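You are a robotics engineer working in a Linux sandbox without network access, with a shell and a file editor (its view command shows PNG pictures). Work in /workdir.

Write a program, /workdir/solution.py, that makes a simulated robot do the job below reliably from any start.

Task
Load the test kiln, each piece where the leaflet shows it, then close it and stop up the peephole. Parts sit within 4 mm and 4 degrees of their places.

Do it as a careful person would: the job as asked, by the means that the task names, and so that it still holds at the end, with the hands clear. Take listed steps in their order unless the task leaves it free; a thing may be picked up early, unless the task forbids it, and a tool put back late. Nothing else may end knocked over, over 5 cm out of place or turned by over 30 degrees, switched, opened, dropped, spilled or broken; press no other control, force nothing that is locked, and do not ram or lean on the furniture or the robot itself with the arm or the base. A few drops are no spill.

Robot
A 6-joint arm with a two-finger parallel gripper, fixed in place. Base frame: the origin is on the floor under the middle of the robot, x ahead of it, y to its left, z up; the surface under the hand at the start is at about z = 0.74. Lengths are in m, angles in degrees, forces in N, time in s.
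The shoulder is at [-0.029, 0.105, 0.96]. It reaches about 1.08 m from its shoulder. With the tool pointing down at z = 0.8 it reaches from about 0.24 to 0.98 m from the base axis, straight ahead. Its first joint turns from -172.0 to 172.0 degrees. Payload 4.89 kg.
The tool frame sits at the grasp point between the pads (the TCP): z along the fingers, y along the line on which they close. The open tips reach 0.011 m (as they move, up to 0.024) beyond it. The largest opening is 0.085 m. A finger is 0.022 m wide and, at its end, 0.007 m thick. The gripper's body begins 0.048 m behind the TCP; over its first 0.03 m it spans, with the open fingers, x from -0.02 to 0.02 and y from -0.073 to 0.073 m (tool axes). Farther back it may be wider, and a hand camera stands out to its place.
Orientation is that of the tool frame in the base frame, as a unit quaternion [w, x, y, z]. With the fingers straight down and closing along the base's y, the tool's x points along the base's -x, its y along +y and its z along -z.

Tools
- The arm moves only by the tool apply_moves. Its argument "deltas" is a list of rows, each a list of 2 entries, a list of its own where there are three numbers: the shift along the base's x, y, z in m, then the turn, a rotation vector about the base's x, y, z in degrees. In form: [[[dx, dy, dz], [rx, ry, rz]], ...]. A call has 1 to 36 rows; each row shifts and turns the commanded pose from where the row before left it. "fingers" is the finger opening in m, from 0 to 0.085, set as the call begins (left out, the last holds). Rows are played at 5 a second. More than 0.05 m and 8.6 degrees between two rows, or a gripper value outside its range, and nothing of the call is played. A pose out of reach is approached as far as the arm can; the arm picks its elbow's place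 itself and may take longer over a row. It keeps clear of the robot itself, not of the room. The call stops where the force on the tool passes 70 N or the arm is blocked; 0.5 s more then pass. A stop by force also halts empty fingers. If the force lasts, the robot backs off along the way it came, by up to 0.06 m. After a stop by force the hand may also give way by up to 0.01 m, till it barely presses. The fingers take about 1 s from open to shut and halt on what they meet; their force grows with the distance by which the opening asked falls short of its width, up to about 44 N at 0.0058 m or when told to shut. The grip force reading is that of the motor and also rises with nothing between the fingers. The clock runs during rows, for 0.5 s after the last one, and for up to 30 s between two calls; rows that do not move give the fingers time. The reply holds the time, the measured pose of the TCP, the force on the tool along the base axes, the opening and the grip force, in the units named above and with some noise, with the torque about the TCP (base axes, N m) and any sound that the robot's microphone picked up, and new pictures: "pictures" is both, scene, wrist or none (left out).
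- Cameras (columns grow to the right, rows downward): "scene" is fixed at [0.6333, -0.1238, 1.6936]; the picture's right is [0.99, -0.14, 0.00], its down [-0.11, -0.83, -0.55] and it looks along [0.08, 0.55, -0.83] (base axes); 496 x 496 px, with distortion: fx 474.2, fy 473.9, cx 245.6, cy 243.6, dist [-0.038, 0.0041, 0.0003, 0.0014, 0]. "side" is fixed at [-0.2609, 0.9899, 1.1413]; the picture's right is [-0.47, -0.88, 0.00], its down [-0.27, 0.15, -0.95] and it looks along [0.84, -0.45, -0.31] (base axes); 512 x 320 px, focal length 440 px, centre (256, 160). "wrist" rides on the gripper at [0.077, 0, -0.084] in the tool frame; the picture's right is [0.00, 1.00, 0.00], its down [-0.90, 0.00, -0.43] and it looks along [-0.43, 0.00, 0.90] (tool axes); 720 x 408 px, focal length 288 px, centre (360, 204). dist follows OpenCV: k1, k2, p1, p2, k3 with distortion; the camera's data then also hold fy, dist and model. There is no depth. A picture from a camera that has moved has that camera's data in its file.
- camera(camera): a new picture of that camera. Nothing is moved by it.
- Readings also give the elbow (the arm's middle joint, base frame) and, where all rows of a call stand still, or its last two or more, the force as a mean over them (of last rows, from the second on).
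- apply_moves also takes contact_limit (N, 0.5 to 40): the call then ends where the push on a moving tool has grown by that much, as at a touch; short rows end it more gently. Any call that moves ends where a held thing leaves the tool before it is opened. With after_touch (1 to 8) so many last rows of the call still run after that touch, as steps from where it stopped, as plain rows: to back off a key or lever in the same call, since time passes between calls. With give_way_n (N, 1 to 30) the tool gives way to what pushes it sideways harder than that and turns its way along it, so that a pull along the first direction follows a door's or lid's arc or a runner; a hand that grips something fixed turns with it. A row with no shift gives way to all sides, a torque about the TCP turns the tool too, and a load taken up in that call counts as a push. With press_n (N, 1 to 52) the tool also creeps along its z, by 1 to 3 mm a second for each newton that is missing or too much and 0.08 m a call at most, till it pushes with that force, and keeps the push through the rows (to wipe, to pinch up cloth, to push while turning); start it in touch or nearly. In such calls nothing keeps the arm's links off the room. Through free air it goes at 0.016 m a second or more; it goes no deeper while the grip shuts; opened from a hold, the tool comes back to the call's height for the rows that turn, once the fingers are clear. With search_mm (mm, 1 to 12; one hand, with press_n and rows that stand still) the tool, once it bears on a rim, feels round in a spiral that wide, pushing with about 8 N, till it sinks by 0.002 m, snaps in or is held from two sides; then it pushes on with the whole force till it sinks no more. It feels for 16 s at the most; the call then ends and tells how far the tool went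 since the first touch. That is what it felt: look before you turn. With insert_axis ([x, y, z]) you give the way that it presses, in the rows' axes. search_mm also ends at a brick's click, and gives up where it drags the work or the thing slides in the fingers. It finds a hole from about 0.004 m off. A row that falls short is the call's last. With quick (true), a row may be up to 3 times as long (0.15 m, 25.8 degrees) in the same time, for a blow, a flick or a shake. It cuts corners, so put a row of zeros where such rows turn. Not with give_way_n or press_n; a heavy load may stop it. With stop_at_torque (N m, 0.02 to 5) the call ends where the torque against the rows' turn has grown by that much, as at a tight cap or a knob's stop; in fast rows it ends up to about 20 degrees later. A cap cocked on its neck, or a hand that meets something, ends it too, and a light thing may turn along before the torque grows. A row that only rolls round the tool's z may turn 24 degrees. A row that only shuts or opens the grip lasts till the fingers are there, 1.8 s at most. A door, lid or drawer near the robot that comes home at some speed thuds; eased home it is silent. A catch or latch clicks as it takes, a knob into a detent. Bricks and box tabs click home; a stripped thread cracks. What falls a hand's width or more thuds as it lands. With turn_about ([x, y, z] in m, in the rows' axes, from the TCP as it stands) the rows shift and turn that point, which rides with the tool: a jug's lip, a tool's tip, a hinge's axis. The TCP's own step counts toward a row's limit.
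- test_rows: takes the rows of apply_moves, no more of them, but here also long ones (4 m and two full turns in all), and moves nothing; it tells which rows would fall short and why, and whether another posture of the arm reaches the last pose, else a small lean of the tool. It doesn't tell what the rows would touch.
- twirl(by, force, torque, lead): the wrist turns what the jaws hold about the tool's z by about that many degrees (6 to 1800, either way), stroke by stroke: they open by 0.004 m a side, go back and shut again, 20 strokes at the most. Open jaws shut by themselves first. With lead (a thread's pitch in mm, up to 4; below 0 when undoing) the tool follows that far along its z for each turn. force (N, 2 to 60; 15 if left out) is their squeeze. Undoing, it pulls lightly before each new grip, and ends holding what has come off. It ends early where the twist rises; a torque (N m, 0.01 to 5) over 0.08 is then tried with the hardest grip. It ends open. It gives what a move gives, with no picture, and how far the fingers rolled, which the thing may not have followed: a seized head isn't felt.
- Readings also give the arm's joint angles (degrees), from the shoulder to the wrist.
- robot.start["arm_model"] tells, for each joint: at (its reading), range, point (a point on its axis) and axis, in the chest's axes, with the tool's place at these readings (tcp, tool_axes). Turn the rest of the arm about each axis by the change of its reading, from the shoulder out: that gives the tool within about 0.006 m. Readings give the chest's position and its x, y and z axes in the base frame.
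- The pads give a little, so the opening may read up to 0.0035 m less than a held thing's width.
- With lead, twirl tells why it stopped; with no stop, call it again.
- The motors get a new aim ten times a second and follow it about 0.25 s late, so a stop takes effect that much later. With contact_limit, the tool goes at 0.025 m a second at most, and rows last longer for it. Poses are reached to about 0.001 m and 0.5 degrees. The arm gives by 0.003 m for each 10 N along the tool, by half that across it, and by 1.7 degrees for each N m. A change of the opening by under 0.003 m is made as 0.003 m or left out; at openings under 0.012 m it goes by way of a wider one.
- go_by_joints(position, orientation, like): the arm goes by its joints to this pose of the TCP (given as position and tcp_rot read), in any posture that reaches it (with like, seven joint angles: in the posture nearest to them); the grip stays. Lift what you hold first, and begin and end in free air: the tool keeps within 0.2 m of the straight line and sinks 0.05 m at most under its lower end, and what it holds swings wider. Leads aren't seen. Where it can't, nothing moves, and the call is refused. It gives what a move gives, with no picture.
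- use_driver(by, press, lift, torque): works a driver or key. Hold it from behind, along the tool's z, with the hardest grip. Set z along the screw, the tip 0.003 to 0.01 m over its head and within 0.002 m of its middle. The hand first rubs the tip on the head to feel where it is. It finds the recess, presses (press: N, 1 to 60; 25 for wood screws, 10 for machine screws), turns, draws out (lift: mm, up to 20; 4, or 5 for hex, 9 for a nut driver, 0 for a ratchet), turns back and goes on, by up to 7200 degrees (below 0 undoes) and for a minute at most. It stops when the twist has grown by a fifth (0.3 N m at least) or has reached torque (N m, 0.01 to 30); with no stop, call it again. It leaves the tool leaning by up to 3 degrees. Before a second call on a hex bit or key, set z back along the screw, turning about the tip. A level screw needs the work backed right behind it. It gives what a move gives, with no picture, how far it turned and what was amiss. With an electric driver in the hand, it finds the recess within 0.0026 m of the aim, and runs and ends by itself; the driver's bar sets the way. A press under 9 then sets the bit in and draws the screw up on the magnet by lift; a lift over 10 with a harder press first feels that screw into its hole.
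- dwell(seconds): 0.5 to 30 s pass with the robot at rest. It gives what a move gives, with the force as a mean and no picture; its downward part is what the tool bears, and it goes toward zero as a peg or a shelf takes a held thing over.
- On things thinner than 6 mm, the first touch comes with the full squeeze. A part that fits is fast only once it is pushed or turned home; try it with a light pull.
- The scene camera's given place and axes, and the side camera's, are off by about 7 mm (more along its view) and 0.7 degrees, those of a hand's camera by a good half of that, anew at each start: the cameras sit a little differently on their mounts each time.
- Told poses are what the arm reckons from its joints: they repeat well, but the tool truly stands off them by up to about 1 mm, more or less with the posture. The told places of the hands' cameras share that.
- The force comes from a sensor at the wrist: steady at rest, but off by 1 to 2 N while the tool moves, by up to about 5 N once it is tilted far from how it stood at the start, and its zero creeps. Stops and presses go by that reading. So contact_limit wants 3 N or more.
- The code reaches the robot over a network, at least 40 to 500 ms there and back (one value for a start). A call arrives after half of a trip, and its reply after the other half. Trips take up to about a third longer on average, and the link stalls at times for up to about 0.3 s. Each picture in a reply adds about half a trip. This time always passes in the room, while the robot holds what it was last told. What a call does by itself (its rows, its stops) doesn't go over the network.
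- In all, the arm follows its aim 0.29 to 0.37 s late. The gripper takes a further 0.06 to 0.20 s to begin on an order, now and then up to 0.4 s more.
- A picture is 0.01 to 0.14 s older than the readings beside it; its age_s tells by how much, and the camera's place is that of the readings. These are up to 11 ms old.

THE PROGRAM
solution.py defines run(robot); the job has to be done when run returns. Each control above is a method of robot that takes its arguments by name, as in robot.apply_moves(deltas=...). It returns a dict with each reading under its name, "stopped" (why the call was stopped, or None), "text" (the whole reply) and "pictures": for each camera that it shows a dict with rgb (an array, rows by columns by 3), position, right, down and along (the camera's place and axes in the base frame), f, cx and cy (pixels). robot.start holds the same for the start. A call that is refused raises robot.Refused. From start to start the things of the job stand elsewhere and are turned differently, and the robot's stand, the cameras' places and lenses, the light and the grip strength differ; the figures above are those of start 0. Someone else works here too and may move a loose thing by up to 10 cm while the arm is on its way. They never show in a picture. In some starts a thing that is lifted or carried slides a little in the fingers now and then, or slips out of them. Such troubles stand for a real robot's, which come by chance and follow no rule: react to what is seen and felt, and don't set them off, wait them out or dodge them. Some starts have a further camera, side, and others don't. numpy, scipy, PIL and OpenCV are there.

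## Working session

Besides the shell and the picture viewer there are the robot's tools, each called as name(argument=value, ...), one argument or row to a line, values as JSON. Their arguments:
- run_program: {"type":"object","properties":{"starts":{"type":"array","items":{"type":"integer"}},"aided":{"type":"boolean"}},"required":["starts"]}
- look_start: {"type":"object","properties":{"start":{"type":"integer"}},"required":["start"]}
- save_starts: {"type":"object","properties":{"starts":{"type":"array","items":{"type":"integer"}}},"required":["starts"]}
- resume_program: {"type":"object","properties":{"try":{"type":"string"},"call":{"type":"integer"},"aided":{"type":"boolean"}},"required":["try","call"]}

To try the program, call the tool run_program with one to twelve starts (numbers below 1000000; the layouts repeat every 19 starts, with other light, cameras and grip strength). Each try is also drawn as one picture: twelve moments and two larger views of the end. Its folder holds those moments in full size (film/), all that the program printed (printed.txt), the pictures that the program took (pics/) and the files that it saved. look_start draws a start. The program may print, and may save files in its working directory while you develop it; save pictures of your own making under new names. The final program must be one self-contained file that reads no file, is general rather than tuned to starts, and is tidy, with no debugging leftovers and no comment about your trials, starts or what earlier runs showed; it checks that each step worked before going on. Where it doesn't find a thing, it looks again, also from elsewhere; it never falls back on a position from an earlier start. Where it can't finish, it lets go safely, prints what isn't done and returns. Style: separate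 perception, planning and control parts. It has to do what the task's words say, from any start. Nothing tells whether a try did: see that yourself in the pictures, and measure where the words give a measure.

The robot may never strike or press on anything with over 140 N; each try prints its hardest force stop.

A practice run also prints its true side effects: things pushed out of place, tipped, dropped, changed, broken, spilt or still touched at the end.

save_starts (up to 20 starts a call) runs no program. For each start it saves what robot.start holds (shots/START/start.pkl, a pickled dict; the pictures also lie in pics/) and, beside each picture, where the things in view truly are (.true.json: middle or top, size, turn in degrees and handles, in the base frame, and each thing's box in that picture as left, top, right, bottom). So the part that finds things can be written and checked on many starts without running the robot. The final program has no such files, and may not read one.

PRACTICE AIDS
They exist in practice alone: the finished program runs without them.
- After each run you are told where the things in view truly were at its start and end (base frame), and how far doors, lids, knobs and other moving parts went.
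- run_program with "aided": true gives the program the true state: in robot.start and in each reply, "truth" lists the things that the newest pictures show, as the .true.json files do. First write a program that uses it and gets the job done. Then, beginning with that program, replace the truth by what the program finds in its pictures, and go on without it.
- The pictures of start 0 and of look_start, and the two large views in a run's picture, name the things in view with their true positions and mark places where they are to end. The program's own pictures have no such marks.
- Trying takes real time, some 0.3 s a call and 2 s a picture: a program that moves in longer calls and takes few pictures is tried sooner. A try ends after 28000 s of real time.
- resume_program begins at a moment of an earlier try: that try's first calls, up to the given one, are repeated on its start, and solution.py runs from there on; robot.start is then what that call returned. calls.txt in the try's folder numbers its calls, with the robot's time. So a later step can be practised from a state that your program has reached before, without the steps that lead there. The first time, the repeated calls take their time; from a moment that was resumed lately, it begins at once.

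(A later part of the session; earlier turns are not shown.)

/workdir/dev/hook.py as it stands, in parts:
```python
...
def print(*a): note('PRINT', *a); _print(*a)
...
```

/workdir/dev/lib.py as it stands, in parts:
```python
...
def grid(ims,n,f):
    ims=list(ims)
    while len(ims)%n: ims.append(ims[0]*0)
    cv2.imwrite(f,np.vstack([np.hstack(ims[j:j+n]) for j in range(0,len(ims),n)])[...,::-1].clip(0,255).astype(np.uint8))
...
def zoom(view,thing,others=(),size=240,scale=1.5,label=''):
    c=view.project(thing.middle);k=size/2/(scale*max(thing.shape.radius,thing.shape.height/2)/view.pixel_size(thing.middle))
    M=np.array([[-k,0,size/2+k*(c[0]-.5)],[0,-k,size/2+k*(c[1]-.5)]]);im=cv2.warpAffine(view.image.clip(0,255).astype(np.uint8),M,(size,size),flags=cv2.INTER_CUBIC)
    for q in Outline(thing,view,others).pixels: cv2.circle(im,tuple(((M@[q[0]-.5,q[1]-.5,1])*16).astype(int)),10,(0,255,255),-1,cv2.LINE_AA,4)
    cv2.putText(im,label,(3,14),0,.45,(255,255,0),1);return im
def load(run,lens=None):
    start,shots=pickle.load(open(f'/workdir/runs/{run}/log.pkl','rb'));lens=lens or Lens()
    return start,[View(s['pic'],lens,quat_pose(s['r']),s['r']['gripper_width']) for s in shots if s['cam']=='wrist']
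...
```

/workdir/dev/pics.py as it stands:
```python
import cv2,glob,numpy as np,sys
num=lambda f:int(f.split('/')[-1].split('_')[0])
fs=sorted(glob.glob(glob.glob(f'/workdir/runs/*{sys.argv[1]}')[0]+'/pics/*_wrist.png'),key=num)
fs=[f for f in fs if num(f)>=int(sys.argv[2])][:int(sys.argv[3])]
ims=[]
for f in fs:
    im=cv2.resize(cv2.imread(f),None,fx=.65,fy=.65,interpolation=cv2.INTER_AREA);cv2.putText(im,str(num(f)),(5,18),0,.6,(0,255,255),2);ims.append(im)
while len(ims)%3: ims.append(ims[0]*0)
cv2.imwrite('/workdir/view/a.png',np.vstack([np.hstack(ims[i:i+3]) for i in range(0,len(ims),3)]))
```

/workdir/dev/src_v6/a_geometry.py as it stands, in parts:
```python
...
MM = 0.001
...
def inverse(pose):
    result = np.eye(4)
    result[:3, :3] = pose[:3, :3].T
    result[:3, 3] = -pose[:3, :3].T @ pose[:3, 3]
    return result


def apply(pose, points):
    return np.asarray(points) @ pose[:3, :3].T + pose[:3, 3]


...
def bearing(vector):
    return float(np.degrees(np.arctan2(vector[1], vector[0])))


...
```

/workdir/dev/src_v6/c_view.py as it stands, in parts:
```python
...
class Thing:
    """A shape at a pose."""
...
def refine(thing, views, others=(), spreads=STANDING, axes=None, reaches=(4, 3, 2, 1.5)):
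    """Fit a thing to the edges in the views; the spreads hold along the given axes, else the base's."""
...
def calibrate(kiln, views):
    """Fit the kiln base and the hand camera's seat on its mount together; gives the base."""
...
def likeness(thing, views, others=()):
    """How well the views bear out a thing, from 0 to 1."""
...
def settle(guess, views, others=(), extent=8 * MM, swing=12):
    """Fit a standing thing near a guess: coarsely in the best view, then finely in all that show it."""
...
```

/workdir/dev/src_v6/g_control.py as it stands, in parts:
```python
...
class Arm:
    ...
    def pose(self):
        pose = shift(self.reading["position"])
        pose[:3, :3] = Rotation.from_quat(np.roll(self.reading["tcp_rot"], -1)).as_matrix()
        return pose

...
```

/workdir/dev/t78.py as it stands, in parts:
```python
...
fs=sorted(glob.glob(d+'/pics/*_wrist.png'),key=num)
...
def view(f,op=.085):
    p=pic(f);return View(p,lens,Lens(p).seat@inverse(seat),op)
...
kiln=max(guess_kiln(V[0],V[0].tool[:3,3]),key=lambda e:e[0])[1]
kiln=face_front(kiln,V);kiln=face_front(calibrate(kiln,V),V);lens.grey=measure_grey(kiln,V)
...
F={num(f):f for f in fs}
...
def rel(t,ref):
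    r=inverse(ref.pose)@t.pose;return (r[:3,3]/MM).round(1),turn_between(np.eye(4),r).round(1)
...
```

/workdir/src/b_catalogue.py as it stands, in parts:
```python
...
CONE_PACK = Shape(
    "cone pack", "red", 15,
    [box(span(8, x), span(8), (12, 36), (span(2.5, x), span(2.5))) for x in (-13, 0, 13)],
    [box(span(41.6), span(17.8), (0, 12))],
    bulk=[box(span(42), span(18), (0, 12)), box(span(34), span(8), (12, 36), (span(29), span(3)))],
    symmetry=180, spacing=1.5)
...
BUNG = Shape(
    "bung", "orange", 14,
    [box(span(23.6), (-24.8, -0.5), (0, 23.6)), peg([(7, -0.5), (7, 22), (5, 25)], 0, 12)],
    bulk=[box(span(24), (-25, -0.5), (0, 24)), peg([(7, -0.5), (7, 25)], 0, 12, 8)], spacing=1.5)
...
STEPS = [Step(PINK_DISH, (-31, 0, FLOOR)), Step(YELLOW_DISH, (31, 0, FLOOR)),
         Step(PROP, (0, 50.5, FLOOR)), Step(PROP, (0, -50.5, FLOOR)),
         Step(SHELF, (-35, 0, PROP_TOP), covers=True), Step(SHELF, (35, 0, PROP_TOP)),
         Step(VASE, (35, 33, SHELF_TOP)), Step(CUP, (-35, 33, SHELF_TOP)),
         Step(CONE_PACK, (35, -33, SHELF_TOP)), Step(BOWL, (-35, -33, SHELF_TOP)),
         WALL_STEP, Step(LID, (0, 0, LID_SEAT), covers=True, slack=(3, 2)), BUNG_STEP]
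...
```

run_program(
  starts=[327,328,329,330,331,332,333,334,335,336,337,338],
)

```text
start 327: the program ran to its end; ended at 882 s after 323 calls; force stops 0; side effects: none; picture: runs/051_start327/film.png
truly, at the start (base frame, m): kiln prop middle [0.278, 0.692, 0.759], turned -59.0 degrees; kiln shelf middle [0.419, 0.616, 0.744], turned -41.0 degrees; kiln prop middle [0.361, 0.716, 0.759], turned -37.0 degrees; kiln shelf middle [0.468, 0.515, 0.744], turned 175.0 degrees; pink unfired dish middle [0.554, 0.406, 0.751], turned -164.0 degrees; yellow unfired dish middle [0.609, 0.354, 0.751], turned -77.0 degrees; blue unfired cup middle [0.72, 0.347, 0.759], turned 176.0 degrees; green unfired vase middle [0.83, 0.2, 0.761], turned -52.0 degrees; purple unfired bowl middle [0.793, 0.659, 0.754], turned -15.0 degrees; witness cone pack middle [0.801, 0.136, 0.758], turned 67.0 degrees; kiln wall section middle [0.491, 0.817, 0.795], turned -50.0 degrees; kiln lid middle [1.009, 0.31, 0.766], turned -130.0 degrees; peephole bung middle [0.895, 0.083, 0.752], turned -76.0 degrees
truly, at the end (base frame, m): kiln prop middle [0.643, 0.488, 0.802], turned 135.0 degrees; kiln shelf middle [0.704, 0.499, 0.825], turned -45.0 degrees; kiln prop middle [0.715, 0.559, 0.802], turned 135.0 degrees; kiln shelf middle [0.654, 0.548, 0.825], turned 135.0 degrees; pink unfired dish middle [0.657, 0.546, 0.794], turned -131.0 degrees; yellow unfired dish middle [0.701, 0.502, 0.794], turned -155.0 degrees; blue unfired cup middle [0.677, 0.571, 0.849], turned 168.0 degrees; green unfired vase middle [0.727, 0.523, 0.851], turned -78.0 degrees; purple unfired bowl middle [0.63, 0.524, 0.844], turned 160.0 degrees; witness cone pack middle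 [0.679, 0.475, 0.848], turned 135.0 degrees; kiln wall section middle [0.679, 0.524, 0.83], turned -44.0 degrees; kiln lid middle [0.679, 0.523, 0.904], turned -135.0 degrees; peephole bung middle [0.636, 0.43, 0.848], turned -45.0 degrees; test kiln leaflet middle [0.874, 0.804, 0.873], turned -45.0 degrees
yellow dish: the fingers did not shut on the piece
The kiln is loaded and closed, and the peephole is stopped.

start 328: the program ran to its end; ended at 886 s after 354 calls; force stops 0; side effects: none; picture: runs/051_start328/film.png
truly, at the start (base frame, m): kiln prop middle [0.243, 0.676, 0.759], turned 39.0 degrees; kiln shelf middle [0.308, 0.642, 0.744], turned -41.0 degrees; kiln prop middle [0.139, 0.771, 0.759], turned -77.0 degrees; kiln shelf middle [0.364, 0.571, 0.744], turned -48.0 degrees; pink unfired dish middle [0.912, 0.181, 0.751], turned -148.0 degrees; yellow unfired dish middle [0.737, 0.485, 0.751], turned 144.0 degrees; blue unfired cup middle [0.785, 0.098, 0.759], turned 142.0 degrees; green unfired vase middle [0.458, 0.461, 0.761], turned 72.0 degrees; purple unfired bowl middle [0.71, 0.262, 0.754], turned -26.0 degrees; witness cone pack middle [0.612, 0.334, 0.758], turned -113.0 degrees; kiln wall section middle [0.378, 0.923, 0.795], turned 72.0 degrees; kiln lid middle [0.846, 0.361, 0.766], turned -35.0 degrees; peephole bung middle [0.529, 0.368, 0.752], turned 43.0 degrees
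truly, at the end (base frame, m): kiln prop middle [0.608, 0.595, 0.802], turned -45.0 degrees; kiln shelf middle [0.597, 0.534, 0.825], turned -45.0 degrees; kiln prop middle [0.537, 0.523, 0.802], turned 135.0 degrees; kiln shelf middle [0.548, 0.584, 0.825], turned -45.0 degrees; pink unfired dish middle [0.551, 0.581, 0.794], turned -147.0 degrees; yellow unfired dish middle [0.595, 0.537, 0.794], turned 141.0 degrees; blue unfired cup middle [0.572, 0.607, 0.849], turned 120.0 degrees; green unfired vase middle [0.621, 0.557, 0.851], turned 67.0 degrees; purple unfired bowl middle [0.525, 0.561, 0.844], turned -6.0 degrees; witness cone pack middle [0.574, 0.511, 0.848], turned -45.0 degrees; kiln wall section middle [0.574, 0.559, 0.83], turned -45.0 degrees; kiln lid middle [0.574, 0.558, 0.904], turned -44.0 degrees; peephole bung middle [0.53, 0.465, 0.848], turned -45.0 degrees; test kiln leaflet middle [0.737, 0.747, 0.873], turned -37.0 degrees
pink dish: the fingers did not shut on the piece
prop: a move was stopped in row 6: the held thing left the tool
prop: the piece sits badly in the fingers
The kiln is loaded and closed, and the peephole is stopped.

start 329: the program ran to its end; ended at 848 s after 342 calls; force stops 0; side effects: none; picture: runs/051_start329/film.png
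truly, at the start (base frame, m): kiln prop middle [0.191, 0.754, 0.759], turned -40.0 degrees; kiln shelf middle [0.329, 0.698, 0.744], turned -52.0 degrees; kiln prop middle [0.242, 0.815, 0.759], turned 147.0 degrees; kiln shelf middle [0.403, 0.554, 0.744], turned 63.0 degrees; pink unfired dish middle [0.519, 0.465, 0.751], turned 103.0 degrees; yellow unfired dish middle [0.603, 0.38, 0.751], turned 51.0 degrees; blue unfired cup middle [0.734, 0.395, 0.759], turned 0.0 degrees; green unfired vase middle [0.712, 0.709, 0.761], turned 57.0 degrees; purple unfired bowl middle [0.785, 0.241, 0.754], turned -158.0 degrees; witness cone pack middle [0.783, 0.473, 0.758], turned -168.0 degrees; kiln wall section middle [0.451, 0.854, 0.795], turned -39.0 degrees; kiln lid middle [0.948, 0.325, 0.766], turned 45.0 degrees; peephole bung middle [0.644, 0.441, 0.752], turned -45.0 degrees
truly, at the end (base frame, m): kiln prop middle [0.572, 0.558, 0.802], turned 135.0 degrees; kiln shelf middle [0.632, 0.569, 0.825], turned -45.0 degrees; kiln prop middle [0.644, 0.63, 0.802], turned -45.0 degrees; kiln shelf middle [0.583, 0.618, 0.825], turned 135.0 degrees; pink unfired dish middle [0.586, 0.616, 0.794], turned 101.0 degrees; yellow unfired dish middle [0.63, 0.572, 0.794], turned -28.0 degrees; blue unfired cup middle [0.606, 0.642, 0.849], turned -56.0 degrees; green unfired vase middle [0.655, 0.593, 0.851], turned 87.0 degrees; purple unfired bowl middle [0.56, 0.595, 0.844], turned -113.0 degrees; witness cone pack middle [0.61, 0.546, 0.848], turned 135.0 degrees; kiln wall section middle [0.609, 0.594, 0.83], turned -45.0 degrees; kiln lid middle [0.608, 0.593, 0.904], turned 45.0 degrees; peephole bung middle [0.565, 0.499, 0.848], turned -45.0 degrees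; test kiln leaflet middle [0.829, 0.83, 0.873], turned -37.0 degrees
The kiln is loaded and closed, and the peephole is stopped.

start 330: the program ran to its end; ended at 743 s after 273 calls; force stops 0; side effects: none; picture: runs/051_start330/film.png
truly, at the start (base frame, m): kiln prop middle [0.119, 0.641, 0.759], turned -42.0 degrees; kiln shelf middle [0.2, 0.689, 0.744], turned 59.0 degrees; kiln prop middle [0.092, 0.822, 0.759], turned -13.0 degrees; kiln shelf middle [0.306, 0.614, 0.744], turned -57.0 degrees; pink unfired dish middle [0.5, 0.274, 0.751], turned -69.0 degrees; yellow unfired dish middle [0.372, 0.391, 0.751], turned 7.0 degrees; blue unfired cup middle [0.633, 0.17, 0.759], turned 170.0 degrees; green unfired vase middle [0.667, 0.539, 0.761], turned 152.0 degrees; purple unfired bowl middle [0.3, 0.464, 0.754], turned -114.0 degrees; witness cone pack middle [0.66, 0.094, 0.758], turned 13.0 degrees; kiln wall section middle [0.309, 0.904, 0.795], turned 145.0 degrees; kiln lid middle [0.733, 0.346, 0.766], turned -60.0 degrees; peephole bung middle [0.85, 0.209, 0.752], turned -83.0 degrees
truly, at the end (base frame, m): kiln prop middle [0.503, 0.559, 0.802], turned 135.0 degrees; kiln shelf middle [0.492, 0.499, 0.825], turned -45.0 degrees; kiln prop middle [0.431, 0.488, 0.802], turned -45.0 degrees; kiln shelf middle [0.442, 0.548, 0.825], turned -45.0 degrees; pink unfired dish middle [0.446, 0.546, 0.794], turned -17.0 degrees; yellow unfired dish middle [0.489, 0.502, 0.794], turned -75.0 degrees; blue unfired cup middle [0.465, 0.571, 0.849], turned 150.0 degrees; green unfired vase middle [0.516, 0.522, 0.851], turned 156.0 degrees; purple unfired bowl middle [0.418, 0.525, 0.844], turned -91.0 degrees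; witness cone pack middle [0.469, 0.475, 0.848], turned 135.0 degrees; kiln wall section middle [0.468, 0.523, 0.83], turned -45.0 degrees; kiln lid middle [0.468, 0.523, 0.904], turned -45.0 degrees; peephole bung middle [0.424, 0.43, 0.848], turned -45.0 degrees; test kiln leaflet middle [0.691, 0.743, 0.873], turned -39.0 degrees
The kiln is loaded and closed, and the peephole is stopped.

start 331: the program ran to its end; ended at 704 s after 291 calls; force stops 0; side effects: none; picture: runs/051_start331/film.png
truly, at the start (base frame, m): kiln prop middle [0.254, 0.719, 0.759], turned -20.0 degrees; kiln shelf middle [0.385, 0.689, 0.744], turned -41.0 degrees; kiln prop middle [0.299, 0.835, 0.759], turned -50.0 degrees; kiln shelf middle [0.442, 0.622, 0.744], turned -48.0 degrees; pink unfired dish middle [0.502, 0.465, 0.751], turned 115.0 degrees; yellow unfired dish middle [0.957, 0.128, 0.751], turned -14.0 degrees; blue unfired cup middle [0.726, 0.383, 0.759], turned -87.0 degrees; green unfired vase middle [0.747, 0.227, 0.761], turned 20.0 degrees; purple unfired bowl middle [0.853, 0.517, 0.754], turned -84.0 degrees; witness cone pack middle [0.836, 0.201, 0.758], turned 109.0 degrees; kiln wall section middle [0.466, 0.948, 0.795], turned -160.0 degrees; kiln lid middle [0.936, 0.349, 0.766], turned -54.0 degrees; peephole bung middle [0.694, 0.309, 0.752], turned -106.0 degrees
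truly, at the end (base frame, m): kiln prop middle [0.679, 0.595, 0.802], turned -45.0 degrees; kiln shelf middle [0.668, 0.534, 0.825], turned -45.0 degrees; kiln prop middle [0.608, 0.523, 0.802], turned 135.0 degrees; kiln shelf middle [0.619, 0.583, 0.825], turned -45.0 degrees; pink unfired dish middle [0.622, 0.581, 0.794], turned 100.0 degrees; yellow unfired dish middle [0.666, 0.536, 0.794], turned -25.0 degrees; blue unfired cup middle [0.642, 0.607, 0.849], turned -148.0 degrees; green unfired vase middle [0.692, 0.558, 0.851], turned 77.0 degrees; purple unfired bowl middle [0.596, 0.56, 0.844], turned -102.0 degrees; witness cone pack middle [0.645, 0.511, 0.848], turned 135.0 degrees; kiln wall section middle [0.643, 0.559, 0.83], turned -45.0 degrees; kiln lid middle [0.643, 0.559, 0.904], turned -45.0 degrees; peephole bung middle [0.601, 0.466, 0.848], turned -45.0 degrees; test kiln leaflet middle [0.882, 0.776, 0.873], turned -56.0 degrees
The kiln is loaded and closed, and the peephole is stopped.

start 332: the program ran to its end; ended at 1017 s after 336 calls; force stops 0; side effects: none; picture: runs/051_start332/film.png
truly, at the start (base frame, m): kiln prop middle [0.424, 0.741, 0.759], turned -60.0 degrees; kiln shelf middle [0.335, 0.682, 0.744], turned 130.0 degrees; kiln prop middle [0.248, 0.754, 0.759], turned -67.0 degrees; kiln shelf middle [0.524, 0.447, 0.744], turned 35.0 degrees; pink unfired dish middle [0.607, 0.371, 0.751], turned 152.0 degrees; yellow unfired dish middle [0.714, 0.309, 0.751], turned 79.0 degrees; blue unfired cup middle [0.775, 0.165, 0.759], turned -88.0 degrees; green unfired vase middle [0.699, 0.428, 0.761], turned -43.0 degrees; purple unfired bowl middle [0.788, 0.623, 0.754], turned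 -122.0 degrees; witness cone pack middle [0.764, 0.513, 0.758], turned -143.0 degrees; kiln wall section middle [0.493, 0.932, 0.795], turned 56.0 degrees; kiln lid middle [0.892, 0.378, 0.766], turned 150.0 degrees; peephole bung middle [0.732, 0.218, 0.752], turned 99.0 degrees
truly, at the end (base frame, m): kiln prop middle [0.644, 0.629, 0.802], turned 135.0 degrees; kiln shelf middle [0.633, 0.569, 0.825], turned 135.0 degrees; kiln prop middle [0.573, 0.558, 0.802], turned 135.0 degrees; kiln shelf middle [0.583, 0.617, 0.825], turned 135.0 degrees; pink unfired dish middle [0.586, 0.616, 0.794], turned -137.0 degrees; yellow unfired dish middle [0.631, 0.571, 0.794], turned 10.0 degrees; blue unfired cup middle [0.607, 0.642, 0.849], turned -66.0 degrees; green unfired vase middle [0.657, 0.592, 0.851], turned -16.0 degrees; purple unfired bowl middle [0.561, 0.595, 0.844], turned -173.0 degrees; kiln wall section middle [0.609, 0.594, 0.83], turned -45.0 degrees; kiln lid middle [0.609, 0.594, 0.904], turned 135.0 degrees; peephole bung middle [0.566, 0.501, 0.848], turned -45.0 degrees; test kiln leaflet middle [0.849, 0.799, 0.873], turned -42.0 degrees
shelf: the fingers met something
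bung: the piece does not go home
The kiln is loaded and closed, and the peephole is stopped.

start 333: the program ran to its end; ended at 733 s after 295 calls; force stops 0; side effects: none; picture: runs/051_start333/film.png
truly, at the start (base frame, m): kiln prop middle [0.112, 0.722, 0.759], turned 120.0 degrees; kiln shelf middle [0.253, 0.609, 0.744], turned -28.0 degrees; kiln prop middle [0.181, 0.763, 0.759], turned -39.0 degrees; kiln shelf middle [0.343, 0.55, 0.744], turned 118.0 degrees; pink unfired dish middle [0.476, 0.362, 0.751], turned -5.0 degrees; yellow unfired dish middle [0.701, 0.172, 0.751], turned -59.0 degrees; blue unfired cup middle [0.726, 0.459, 0.759], turned -80.0 degrees; green unfired vase middle [0.426, 0.434, 0.761], turned 103.0 degrees; purple unfired bowl middle [0.566, 0.281, 0.754], turned 98.0 degrees; witness cone pack middle [0.64, 0.233, 0.758], turned 65.0 degrees; kiln wall section middle [0.316, 0.865, 0.795], turned 155.0 degrees; kiln lid middle [0.825, 0.331, 0.766], turned 127.0 degrees; peephole bung middle [0.761, 0.075, 0.752], turned 145.0 degrees
truly, at the end (base frame, m): kiln prop middle [0.501, 0.488, 0.802], turned -45.0 degrees; kiln shelf middle [0.563, 0.499, 0.825], turned -45.0 degrees; kiln prop middle [0.573, 0.559, 0.802], turned -45.0 degrees; kiln shelf middle [0.513, 0.548, 0.825], turned 135.0 degrees; pink unfired dish middle [0.516, 0.545, 0.794], turned 39.0 degrees; yellow unfired dish middle [0.56, 0.501, 0.794], turned -85.0 degrees; blue unfired cup middle [0.536, 0.572, 0.849], turned -135.0 degrees; green unfired vase middle [0.586, 0.522, 0.851], turned 87.0 degrees; purple unfired bowl middle [0.49, 0.525, 0.844], turned -176.0 degrees; witness cone pack middle [0.539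, 0.475, 0.848], turned 135.0 degrees; kiln wall section middle [0.537, 0.524, 0.83], turned -45.0 degrees; kiln lid middle [0.537, 0.524, 0.904], turned 135.0 degrees; peephole bung middle [0.495, 0.431, 0.848], turned -45.0 degrees; test kiln leaflet middle [0.723, 0.717, 0.873], turned -45.0 degrees
shelf: the fingers met something
The kiln is loaded and closed, and the peephole is stopped.

start 334: the program ran to its end; ended at 749 s after 279 calls; force stops 0; side effects: none; picture: runs/051_start334/film.png
truly, at the start (base frame, m): kiln prop middle [0.784, 0.004, 0.759], turned 29.0 degrees; kiln shelf middle [0.615, -0.211, 0.744], turned -125.0 degrees; kiln prop middle [0.697, -0.261, 0.759], turned -136.0 degrees; kiln shelf middle [0.462, -0.307, 0.744], turned -54.0 degrees; pink unfired dish middle [0.345, -0.399, 0.751], turned 60.0 degrees; yellow unfired dish middle [0.114, -0.702, 0.751], turned -37.0 degrees; blue unfired cup middle [0.325, -0.492, 0.759], turned 54.0 degrees; green unfired vase middle [0.244, -0.5, 0.761], turned 133.0 degrees; purple unfired bowl middle [0.608, -0.607, 0.754], turned -46.0 degrees; witness cone pack middle [0.259, -0.835, 0.758], turned -67.0 degrees; kiln wall section middle [0.862, -0.311, 0.795], turned 40.0 degrees; kiln lid middle [0.352, -0.712, 0.766], turned -138.0 degrees; peephole bung middle [0.188, -0.615, 0.752], turned -21.0 degrees
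truly, at the end (base frame, m): kiln prop middle [0.488, -0.431, 0.802], turned -135.0 degrees; kiln shelf middle [0.498, -0.491, 0.825], turned -135.0 degrees; kiln prop middle [0.559, -0.503, 0.802], turned -135.0 degrees; kiln shelf middle [0.548, -0.441, 0.825], turned 45.0 degrees; pink unfired dish middle [0.545, -0.445, 0.794], turned 65.0 degrees; yellow unfired dish middle [0.501, -0.489, 0.794], turned -27.0 degrees; blue unfired cup middle [0.572, -0.465, 0.849], turned 44.0 degrees; green unfired vase middle [0.522, -0.515, 0.851], turned -137.0 degrees; purple unfired bowl middle [0.525, -0.418, 0.844], turned -37.0 degrees; witness cone pack middle [0.475, -0.467, 0.848], turned 45.0 degrees; kiln wall section middle [0.524, -0.467, 0.83], turned -135.0 degrees; kiln lid middle [0.524, -0.467, 0.904], turned -134.0 degrees; peephole bung middle [0.43, -0.424, 0.848], turned -135.0 degrees; test kiln leaflet middle [0.734, -0.712, 0.873], turned -127.0 degrees
The kiln is loaded and closed, and the peephole is stopped.

start 335: the program ran to its end; ended at 719 s after 294 calls; force stops 0; side effects: none; picture: runs/051_start335/film.png
truly, at the start (base frame, m): kiln prop middle [0.122, 0.667, 0.759], turned 129.0 degrees; kiln shelf middle [0.31, 0.575, 0.744], turned -47.0 degrees; kiln prop middle [0.234, 0.712, 0.759], turned -94.0 degrees; kiln shelf middle [0.401, 0.457, 0.744], turned -150.0 degrees; pink unfired dish middle [0.555, 0.302, 0.751], turned 148.0 degrees; yellow unfired dish middle [0.834, 0.021, 0.751], turned 27.0 degrees; blue unfired cup middle [0.59, 0.227, 0.759], turned 54.0 degrees; green unfired vase middle [0.46, 0.541, 0.761], turned -173.0 degrees; purple unfired bowl middle [0.815, 0.452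, 0.754], turned -156.0 degrees; witness cone pack middle [0.907, 0.078, 0.758], turned -90.0 degrees; kiln wall section middle [0.431, 0.753, 0.795], turned -45.0 degrees; kiln lid middle [0.861, 0.241, 0.766], turned -36.0 degrees; peephole bung middle [0.718, 0.117, 0.752], turned -176.0 degrees
truly, at the end (base frame, m): kiln prop middle [0.573, 0.417, 0.802], turned -45.0 degrees; kiln shelf middle [0.633, 0.428, 0.825], turned -45.0 degrees; kiln prop middle [0.644, 0.489, 0.802], turned 135.0 degrees; kiln shelf middle [0.583, 0.477, 0.825], turned 135.0 degrees; pink unfired dish middle [0.587, 0.474, 0.794], turned 122.0 degrees; yellow unfired dish middle [0.631, 0.431, 0.794], turned -18.0 degrees; blue unfired cup middle [0.606, 0.501, 0.849], turned -5.0 degrees; green unfired vase middle [0.656, 0.452, 0.851], turned -128.0 degrees; purple unfired bowl middle [0.56, 0.454, 0.844], turned 180.0 degrees; witness cone pack middle [0.609, 0.403, 0.848], turned -45.0 degrees; kiln wall section middle [0.608, 0.454, 0.83], turned -45.0 degrees; kiln lid middle [0.607, 0.453, 0.904], turned -45.0 degrees; peephole bung middle [0.564, 0.36, 0.848], turned -45.0 degrees; test kiln leaflet middle [0.822, 0.673, 0.873], turned -47.0 degrees
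prop: a move was stopped in row 6: the held thing left the tool
The kiln is loaded and closed, and the peephole is stopped.

start 336: the program ran to its end; ended at 719 s after 282 calls; force stops 0; side effects: none; picture: runs/051_start336/film.png
truly, at the start (base frame, m): kiln prop middle [0.262, 0.613, 0.759], turned -44.0 degrees; kiln shelf middle [0.379, 0.572, 0.744], turned -42.0 degrees; kiln prop middle [0.274, 0.723, 0.759], turned 118.0 degrees; kiln shelf middle [0.435, 0.504, 0.744], turned -37.0 degrees; pink unfired dish middle [0.599, 0.286, 0.751], turned -35.0 degrees; yellow unfired dish middle [0.689, 0.26, 0.751], turned 28.0 degrees; blue unfired cup middle [0.549, 0.339, 0.759], turned 169.0 degrees; green unfired vase middle [0.794, 0.512, 0.761], turned -16.0 degrees; purple unfired bowl middle [0.748, 0.337, 0.754], turned 37.0 degrees; witness cone pack middle [0.747, 0.188, 0.758], turned -121.0 degrees; kiln wall section middle [0.479, 0.761, 0.795], turned -49.0 degrees; kiln lid middle [0.931, 0.283, 0.766], turned 143.0 degrees; peephole bung middle [0.841, 0.159, 0.752], turned -104.0 degrees
truly, at the end (base frame, m): kiln prop middle [0.68, 0.524, 0.802], turned 135.0 degrees; kiln shelf middle [0.668, 0.464, 0.825], turned -45.0 degrees; kiln prop middle [0.608, 0.452, 0.802], turned -45.0 degrees; kiln shelf middle [0.618, 0.513, 0.825], turned -45.0 degrees; pink unfired dish middle [0.622, 0.51, 0.794], turned 15.0 degrees; yellow unfired dish middle [0.666, 0.466, 0.794], turned -12.0 degrees; blue unfired cup middle [0.642, 0.536, 0.849], turned 94.0 degrees; green unfired vase middle [0.692, 0.487, 0.851], turned -22.0 degrees; purple unfired bowl middle [0.597, 0.489, 0.844], turned 32.0 degrees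; witness cone pack middle [0.645, 0.44, 0.848], turned -45.0 degrees; kiln wall section middle [0.644, 0.488, 0.83], turned -45.0 degrees; kiln lid middle [0.644, 0.488, 0.904], turned 135.0 degrees; peephole bung middle [0.601, 0.395, 0.848], turned -45.0 degrees; test kiln leaflet middle [0.827, 0.746, 0.873], turned -43.0 degrees
The kiln is loaded and closed, and the peephole is stopped.

start 337: the program ran to its end; ended at 693 s after 277 calls; force stops 0; side effects: none; picture: runs/051_start337/film.png
truly, at the start (base frame, m): kiln prop middle [0.214, 0.639, 0.759], turned -47.0 degrees; kiln shelf middle [0.271, 0.543, 0.744], turned -42.0 degrees; kiln prop middle [0.078, 0.72, 0.759], turned 33.0 degrees; kiln shelf middle [0.392, 0.556, 0.744], turned -40.0 degrees; pink unfired dish middle [0.496, 0.259, 0.751], turned 152.0 degrees; yellow unfired dish middle [0.745, 0.053, 0.751], turned -155.0 degrees; blue unfired cup middle [0.875, 0.022, 0.759], turned -141.0 degrees; green unfired vase middle [0.751, 0.386, 0.761], turned -108.0 degrees; purple unfired bowl middle [0.642, 0.274, 0.754], turned 26.0 degrees; witness cone pack middle [0.689, 0.543, 0.758], turned 118.0 degrees; kiln wall section middle [0.333, 0.822, 0.795], turned -22.0 degrees; kiln lid middle [0.821, 0.245, 0.766], turned -46.0 degrees; peephole bung middle [0.653, 0.142, 0.752], turned 127.0 degrees
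truly, at the end (base frame, m): kiln prop middle [0.573, 0.488, 0.802], turned 135.0 degrees; kiln shelf middle [0.562, 0.428, 0.825], turned -45.0 degrees; kiln prop middle [0.502, 0.417, 0.802], turned -45.0 degrees; kiln shelf middle [0.513, 0.477, 0.825], turned -45.0 degrees; pink unfired dish middle [0.516, 0.475, 0.794], turned 136.0 degrees; yellow unfired dish middle [0.559, 0.431, 0.794], turned 153.0 degrees; blue unfired cup middle [0.536, 0.501, 0.849], turned -115.0 degrees; green unfired vase middle [0.586, 0.451, 0.851], turned -47.0 degrees; purple unfired bowl middle [0.49, 0.454, 0.844], turned 38.0 degrees; witness cone pack middle [0.539, 0.405, 0.848], turned 135.0 degrees; kiln wall section middle [0.537, 0.453, 0.83], turned -45.0 degrees; kiln lid middle [0.536, 0.454, 0.904], turned -45.0 degrees; peephole bung middle [0.494, 0.36, 0.848], turned -45.0 degrees; test kiln leaflet middle [0.769, 0.685, 0.873], turned -48.0 degrees
The kiln is loaded and closed, and the peephole is stopped.

start 338: the program ran to its end; ended at 731 s after 295 calls; force stops 0; side effects: none; picture: runs/051_start338/film.png
truly, at the start (base frame, m): kiln prop middle [0.292, 0.666, 0.759], turned -53.0 degrees; kiln shelf middle [0.416, 0.625, 0.744], turned -44.0 degrees; kiln prop middle [0.376, 0.88, 0.759], turned -104.0 degrees; kiln shelf middle [0.472, 0.566, 0.744], turned -55.0 degrees; pink unfired dish middle [0.512, 0.46, 0.751], turned -16.0 degrees; yellow unfired dish middle [0.612, 0.335, 0.751], turned 79.0 degrees; blue unfired cup middle [0.717, 0.359, 0.759], turned -156.0 degrees; green unfired vase middle [0.784, 0.252, 0.761], turned -155.0 degrees; purple unfired bowl middle [0.888, 0.404, 0.754], turned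 -45.0 degrees; witness cone pack middle [0.775, 0.166, 0.758], turned 159.0 degrees; kiln wall section middle [0.539, 0.785, 0.795], turned -46.0 degrees; kiln lid middle [0.995, 0.236, 0.766], turned -127.0 degrees; peephole bung middle [0.906, 0.09, 0.752], turned -75.0 degrees
truly, at the end (base frame, m): kiln prop middle [0.714, 0.56, 0.802], turned 135.0 degrees; kiln shelf middle [0.704, 0.499, 0.825], turned -45.0 degrees; kiln prop middle [0.643, 0.488, 0.802], turned 135.0 degrees; kiln shelf middle [0.654, 0.548, 0.825], turned -45.0 degrees; pink unfired dish middle [0.657, 0.546, 0.794], turned -33.0 degrees; yellow unfired dish middle [0.701, 0.502, 0.794], turned 10.0 degrees; blue unfired cup middle [0.677, 0.571, 0.849], turned -173.0 degrees; green unfired vase middle [0.727, 0.523, 0.851], turned -150.0 degrees; purple unfired bowl middle [0.632, 0.525, 0.844], turned -37.0 degrees; witness cone pack middle [0.68, 0.475, 0.848], turned 135.0 degrees; kiln wall section middle [0.679, 0.524, 0.83], turned -45.0 degrees; kiln lid middle [0.678, 0.524, 0.904], turned -135.0 degrees; peephole bung middle [0.636, 0.431, 0.848], turned -45.0 degrees; test kiln leaflet middle [0.911, 0.756, 0.873], turned -48.0 degrees
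blue cup: the fingers did not shut on the piece
The kiln is loaded and closed, and the peephole is stopped.
```

```bash
cd /workdir && cat > dev/t79.py <<'EOF'
import numpy as np
# true end middles (mm): prop shelf prop shelf pink yellow cup vase bowl cones wall lid bung
E={327:[(643,488),(704,499),(715,559),(654,548),(657,546),(701,502),(677,571),(727,523),(630,524),(679,475),(679,524),(679,523),(636,430)],
328:[(608,595),(597,534),(537,523),(548,584),(551,581),(595,537),(572,607),(621,557),(525,561),(574,511),(574,559),(574,558),(530,465)],
329:[(572,558),(632,569),(644,630),(583,618),(586,616),(630,572),(606,642),(655,593),(560,595),(610,546),(609,594),(608,593),(565,499)],
330:[(503,559),(492,499),(431,488),(442,548),(446,546),(489,502),(465,571),(516,522),(418,525),(469,475),(468,523),(468,523),(424,430)],
331:[(679,595),(668,534),(608,523),(619,583),(622,581),(666,536),(642,607),(692,558),(596,560),(645,511),(643,559),(643,559),(601,466)],
332:[(644,629),(633,569),(573,558),(583,617),(586,616),(631,571),(607,642),(657,592),(561,595),None,(609,594),(609,594),(566,501)],
333:[(501,488),(563,499),(573,559),(513,548),(516,545),(560,501),(536,572),(586,522),(490,525),(539,475),(537,524),(537,524),(495,431)],
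334:[(488,-431),(498,-491),(559,-503),(548,-441),(545,-445),(501,-489),(572,-465),(522,-515),(525,-418),(475,-467),(524,-467),(524,-467),(430,-424)],
335:[(573,417),(633,428),(644,489),(583,477),(587,474),(631,431),(606,501),(656,452),(560,454),(609,403),(608,454),(607,453),(564,360)],
336:[(680,524),(668,464),(608,452),(618,513),(622,510),(666,466),(642,536),(692,487),(597,489),(645,440),(644,488),(644,488),(601,395)],
337:[(573,488),(562,428),(502,417),(513,477),(516,475),(559,431),(536,501),(586,451),(490,454),(539,405),(537,453),(536,454),(494,360)],
338:[(714,560),(704,499),(643,488),(654,548),(657,546),(701,502),(677,571),(727,523),(632,525),(680,475),(679,524),(678,524),(636,431)]}
P=[[(0,50.5),(0,-50.5)],[(35,0),(-35,0)]]*2+[[p] for p in [(-31,0),(31,0),(-35,33),(35,33),(-35,-33),(35,-33),(0,0),(0,0),(36,-95)]]
g=50/2**.5
for s,e in E.items():
    a=np.radians(-135 if s==334 else -45);R=np.array([[np.cos(a),-np.sin(a)],[np.sin(a),np.cos(a)]])
    w=np.array(e[10],float);o=np.array([523.6,-466.9]) if s==334 else np.array([643.4,559.0]);c=o+np.round((w-o)/g)*g
    print(s,' '.join('  - ' if q is None else f'{min(np.linalg.norm(R.T@(q-c)-p) for p in ps):4.1f}' for q,ps in zip(e,P)))
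EOF
python dev/t79.py; ls runs/051_start332/pics | grep wrist.png | sed 's/_wrist.png//' | tr '\n' ' '; python dev/pics.py 051_start332 275 30 && cp view/a.png view/a332.png
```

```text
327  0.1  0.5  0.6  0.4  0.5  0.4  0.8  0.8  1.3  1.3  0.4  0.7  1.4
328  0.5  0.5  0.3  0.3  0.2  0.4  0.7  0.6  0.7  0.1  1.3  1.6  1.7
329  0.7  1.0  0.3  1.1  0.3  0.4  0.8  1.1  0.8  0.6  1.0  1.4  3.0
330  0.8  0.6  0.1  0.4  1.4  0.5  0.8  1.3  0.5  1.1  1.5  1.5  1.4
331  0.3  0.3  0.4  0.8  0.5  1.3  0.1  0.7  0.8  0.2  0.4  0.4  0.8
332  1.1  0.6  0.9  2.1  0.3  1.8  0.6  1.3  1.3   -   1.0  1.0  0.8
333  0.6  0.9  0.4  0.6  0.8  1.0  0.3  0.6  0.8  0.6  0.5  0.5  0.6
334  0.2  1.1  0.5  1.2  0.5  0.7  0.6  0.2  0.8  1.4  0.4  0.4  1.5
335  0.7  0.3  0.4  0.7  1.2  1.0  0.6  0.5  0.4  1.9  1.1  1.0  2.3
336  0.9  0.5  0.7  0.7  0.6  0.8  0.4  0.5  1.8  0.3  0.7  0.7  0.9
337  0.6  0.2  0.4  0.8  0.6  0.3  0.1  0.8  0.8  0.3  0.3  1.7  1.6
338  0.8  0.5  0.1  0.4  0.5  0.4  0.8  0.8  1.3  0.6  0.4  0.8  1.0
000 002 006 009 012 015 018 020 023 026 029 032 035 041 046 055 058 064 068 076 079 085 089 097 100 105 109 117 120 122 124 130 134 142 144 153 155 158 160 162 168 171 179 181 187 190 198 200 206 209 217 219 224 228 235 237 243 246 253 256 258 260 262 264 270 273 283 285 287 289 295 298 306 308 313 316 325 333 341 349 351 353 355 360 364 378 381 383 385 387 
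```

View /workdir/view/a332.png

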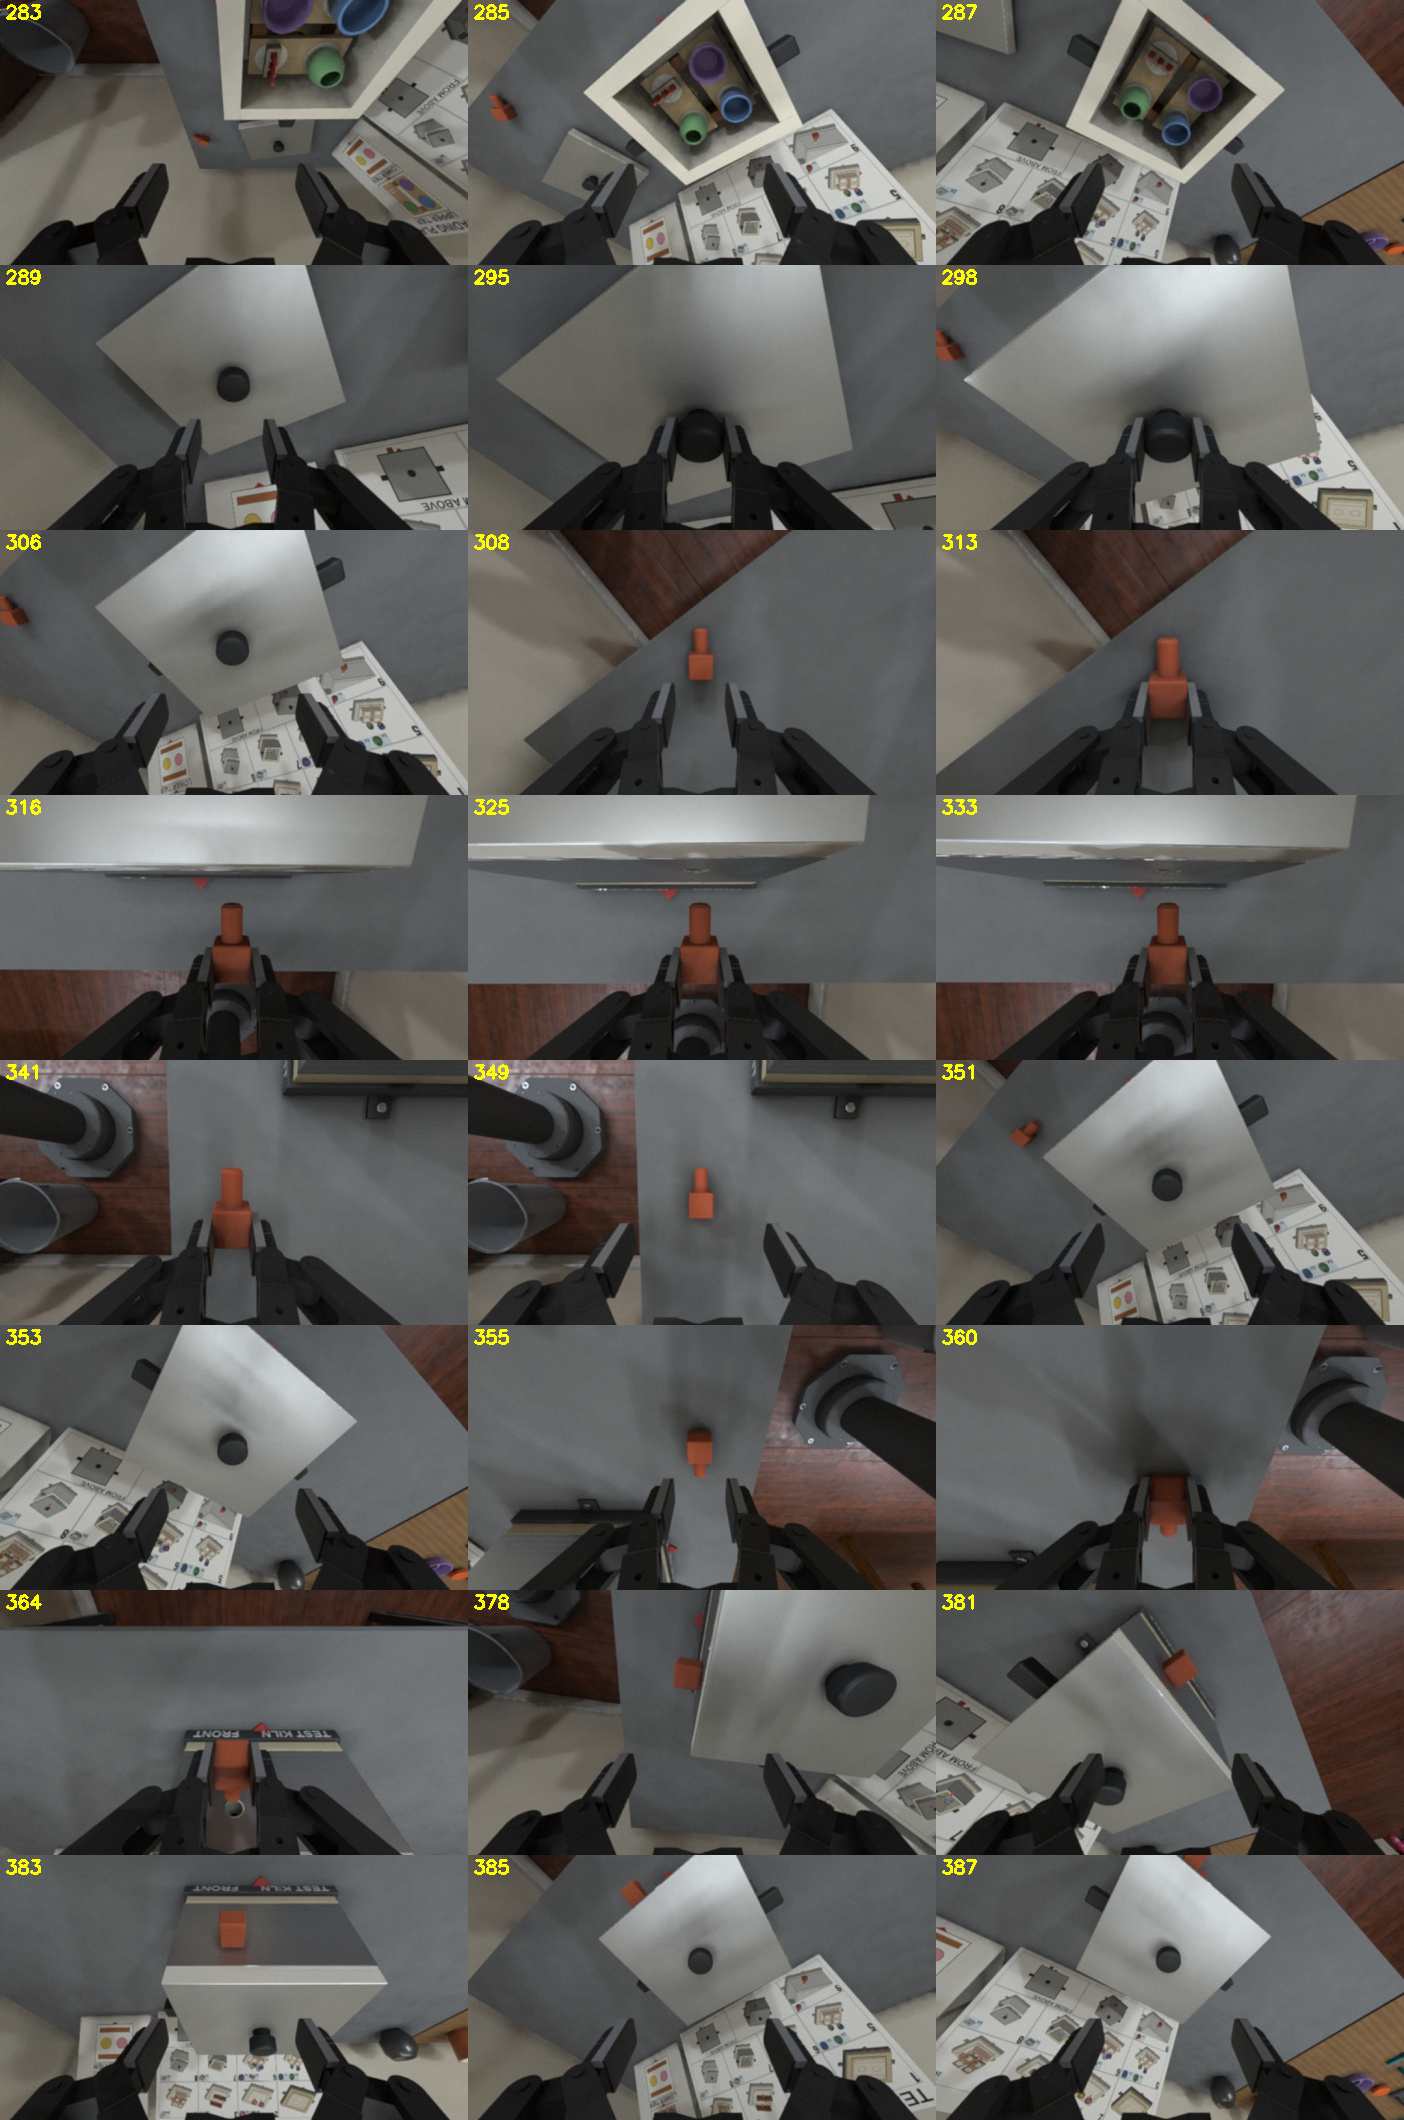

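```bash
cd /workdir && ls runs/051_start329/pics | grep wrist.png | sed 's/_wrist.png//' | tail -16 | tr '\n' ' '; echo; cat > dev/t80.py <<'EOF'
import sys
sys.argv=['x','051_start332','[]','[]']
exec(open('/workdir/dev/t78.py').read())
vs=[view(F[n]) for n in (285,287)];st=STEPS[8];c=Thing(CONE_PACK,kiln.pose@st.place)
s=settle(c,vs,[wall]);print('cone pack',*rel(s,c),round(likeness(s,vs,[wall]),2))
EOF
python dev/t80.py; cat > dev/t81.py <<'EOF'
# bung insertions of logged runs: how the push ended, and where the camera saw the bung
exec(open('/workdir/dev/lib.py').read())
import os
for d in sorted(glob.glob('/workdir/runs/0[345]*')):
    if not os.path.exists(d+'/log.pkl'): continue
    L=pickle.load(open(d+'/log.pkl','rb'))
    if not isinstance(L,dict) or 'notes' not in L: continue
    sc=[n[4] for n in L['notes'] if n[4]]
    i=[k for k,n in enumerate(L['notes']) if n[2].startswith('placed bung')]
    if not sc or not i: continue
    K=inverse(sc[0][0][1]);N=L['notes'][:i[0]]
    b=[n[3][1] for n in N if n[3] and n[3][0]=='bung'][-1];w=[n[3][1] for n in N if n[3] and n[3][0]=='wall section'][-1]
    o=apply(inverse(w),apply(b,BUNG.middle))/MM-(36,-95,74)
    puts=[' '.join(n[2].split()) for n in N[-14:] if n[2].startswith(('put','short','set'))]
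    print(os.path.basename(d),o.round(1),puts[-3:])
EOF
python dev/t81.py | sort -k4 | cut -c1-190
```

```text
324 326 337 339 341 343 348 351 367 370 372 382 384 386 389 391 
kiln [0.6081 0.5931 0.7393] -45.215552568465675
cone pack [ 4.7  0.6 -0.1] [-0.  -0.  -0.5] 0.62
050_start321 [-0.5  0.   0.4] []
036_start243 [ 0.   0.9 -1.1] []
036_start245 [-0.8 -0.   0.9] []
036_start242 [-0.3  0.  -0.4] []
040_start276 [-1.1 -2.  -0.5] []
035_start237 [-1.  -1.6  0. ] []
036_start241 [-0.4 -0.1  0.1] []
036_start244 [-0.2 -1.7  0.1] []
036_start246 [-0.4  0.1  0.1] []
040_start271 [0.4 0.  0.1] []
031_start211 [-2.  -1.1  0.2] []
050_start326 [ 0.6  0.3 -0.2] []
038_start264 [-1.8  0.2  0.3] []
031_start217 [-0.1 -0.8  0.4] []
035_start229 [-1.5  0.7  0.4] []
036_start248 [-0.   0.8  0.5] []
036_start247 [ 1.7 -0.  -0.7] []
040_start282 [-0.4 -0.1 -0. ] []
040_start284 [ 0.1 -0.1 -0.5] []
040_start267 [ 0.6 -0.2 -0.8] []
036_start250 [-0.7 -0.5 -0.2] []
036_start251 [-0.5  0.1 -0.2] []
040_start273 [-0.9 -0.8 -0.2] []
031_start219 [-1.8 -0.5 -0.3] []
036_start252 [-1.8 -1.4 -0.3] []
040_start268 [-1.4 -0.8 -0.3] []
031_start205 [ 0.1 -0.4  0.3] []
035_start233 [ 0.1 -0.5 -0.3] []
031_start215 [-1.1 -1.2 -0.5] []
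035_start231 [-0.3  0.3 -0.5] []
035_start234 [-0.1  0.2 -0.5] []
040_start274 [-1.   0.1 -0.5] []
050_start325 [-0.6  1.5 -0.5] []
035_start235 [ 0.1 -0.6 -0.5] []
035_start230 [-0.5 -0.3 -0.6] []
035_start238 [-0.3 -0.1 -0.6] []
031_start220 [ 0.4 -0.7 -1.2] []
031_start212 [-1.1 -0.9 -0.8] []
035_start239 [-1.   0.7 -0.9] []
035_start240 [-1.  -0.2 -0.9] []
040_start283 [ 0.2 -1.  -0.5] []
035_start232 [-1.4 -0.4 -1. ] []
036_start249 [-0.9 -0.5 -1. ] []
040_start266 [-0.   0.2 -1. ] []
040_start275 [-1.2  0.2 -1. ] []
043_start288 [-1.4 -1.5 -1. ] []
050_start324 [ 0.6 -1.2 -1.1] []
031_start216 [ 0.1 -1.4 -1.5] []
035_start236 [-0.6  0.3 -1.4] []
031_start218 [-0.5 -0.3 -1.6] []
050_start322 [-0.1 -0.1 -1.6] []
040_start269 [0.5 0.5 0. ] []
031_start201 [0.2 0.5 0.2] []
031_start214 [0.4 0.3 1. ] []
```

```bash
cd /workdir && cat > dev/t80.py <<'EOF'
import sys
sys.argv=['x','051_start332','[]','[]']
exec(open('/workdir/dev/t78.py').read())
V=[view(f) for f in fs[1:12]];kiln=calibrate(kiln,V);print(kiln.pose[:3,3].round(4),bearing(kiln.pose[:,0]))
T=[Thing(s.shape,kiln.pose@s.place) for s in STEPS];c=T[8];wall=T[10];ims=[]
for n in (235,253,256,258,260,262,283,285,287):
    v=view(F[n]);oth=[t for t in T[:10] if t is not c]+([wall] if n>280 else [])
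    a=refine(c,[v],oth);b=settle(c,[v],oth)
    print(n,'nominal',round(likeness(c,[v],oth),2),'refine',*rel(a,c),round(likeness(a,[v],oth),2),'settle',*rel(b,c),round(likeness(b,[v],oth),2),'| vase',rel(refine(T[6],[v],[t for t in oth if t is not T[6]]),T[6])[0])
    ims.append(zoom(v,c,oth,size=400,scale=1.7,label=str(n)))
grid(ims,3,'/workdir/view/a.png')
EOF
python dev/t80.py
```

```text
kiln [0.6081 0.5931 0.7393] -45.215552568465675
[0.6081 0.5931 0.7387] -45.09580992143641
235 nominal 0.6 refine [ 0.5  0.4 -0.1] [ 0.   0.  -0.9] 0.72 settle [ 0.5  0.4 -0.1] [ 0.   0.  -0.8] 0.73 | vase [ 0.6  0.9 -0. ]
253 nominal 0.68 refine [ 1.2  0.2 -0. ] [ 0.  -0.  -0.4] 0.78 settle [ 1.2  0.2 -0. ] [ 0.  -0.  -0.4] 0.79 | vase [ 1.5  0.9 -0. ]
256 nominal 0.66 refine [0.7 0.3 0. ] [-0.   0.  -0.4] 0.73 settle [0.7 0.3 0. ] [-0.   0.  -0.4] 0.73 | vase [0.9 0.6 0. ]
258 nominal 0.64 refine [ 0.5  0.3 -0. ] [-0.  0. -0.] 0.74 settle [ 0.5  0.3 -0. ] [-0.  0. -0.] 0.74 | vase [ 0.5  0.3 -0. ]
260 nominal 0.71 refine [-1.  -0.3  0. ] [-0.  0. -0.] 0.78 settle [-1.1 -0.4  0. ] [0.  0.  0.1] 0.77 | vase [-0.3 -0.2  0. ]
262 nominal 0.59 refine [4.  0.4 0. ] [-0.   0.   0.3] 0.59 settle [13.2  0.8  0.1] [ 0.  -0.   1.5] 0.6 | vase [ 4.4  1.7 -0. ]
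283 nominal 0.54 refine [ 1.8  1.1 -0.1] [ 0.  -0.   0.6] 0.79 settle [ 1.8  1.1 -0.1] [ 0.  -0.   0.6] 0.79 | vase [1.8 1.6 0. ]
285 nominal 0.7 refine [ 0.9  0.5 -0.1] [ 0. -0.  0.] 0.81 settle [ 0.9  0.5 -0.1] [ 0. -0.  0.] 0.81 | vase [0.8 0.7 0. ]
287 nominal 0.69 refine [ 0.4  0.2 -0.1] [-0.  0.  0.] 0.73 settle [ 5.   0.3 -0. ] [-0.   0.   0.2] 0.72 | vase [ 0.4 -0.   0. ]
```

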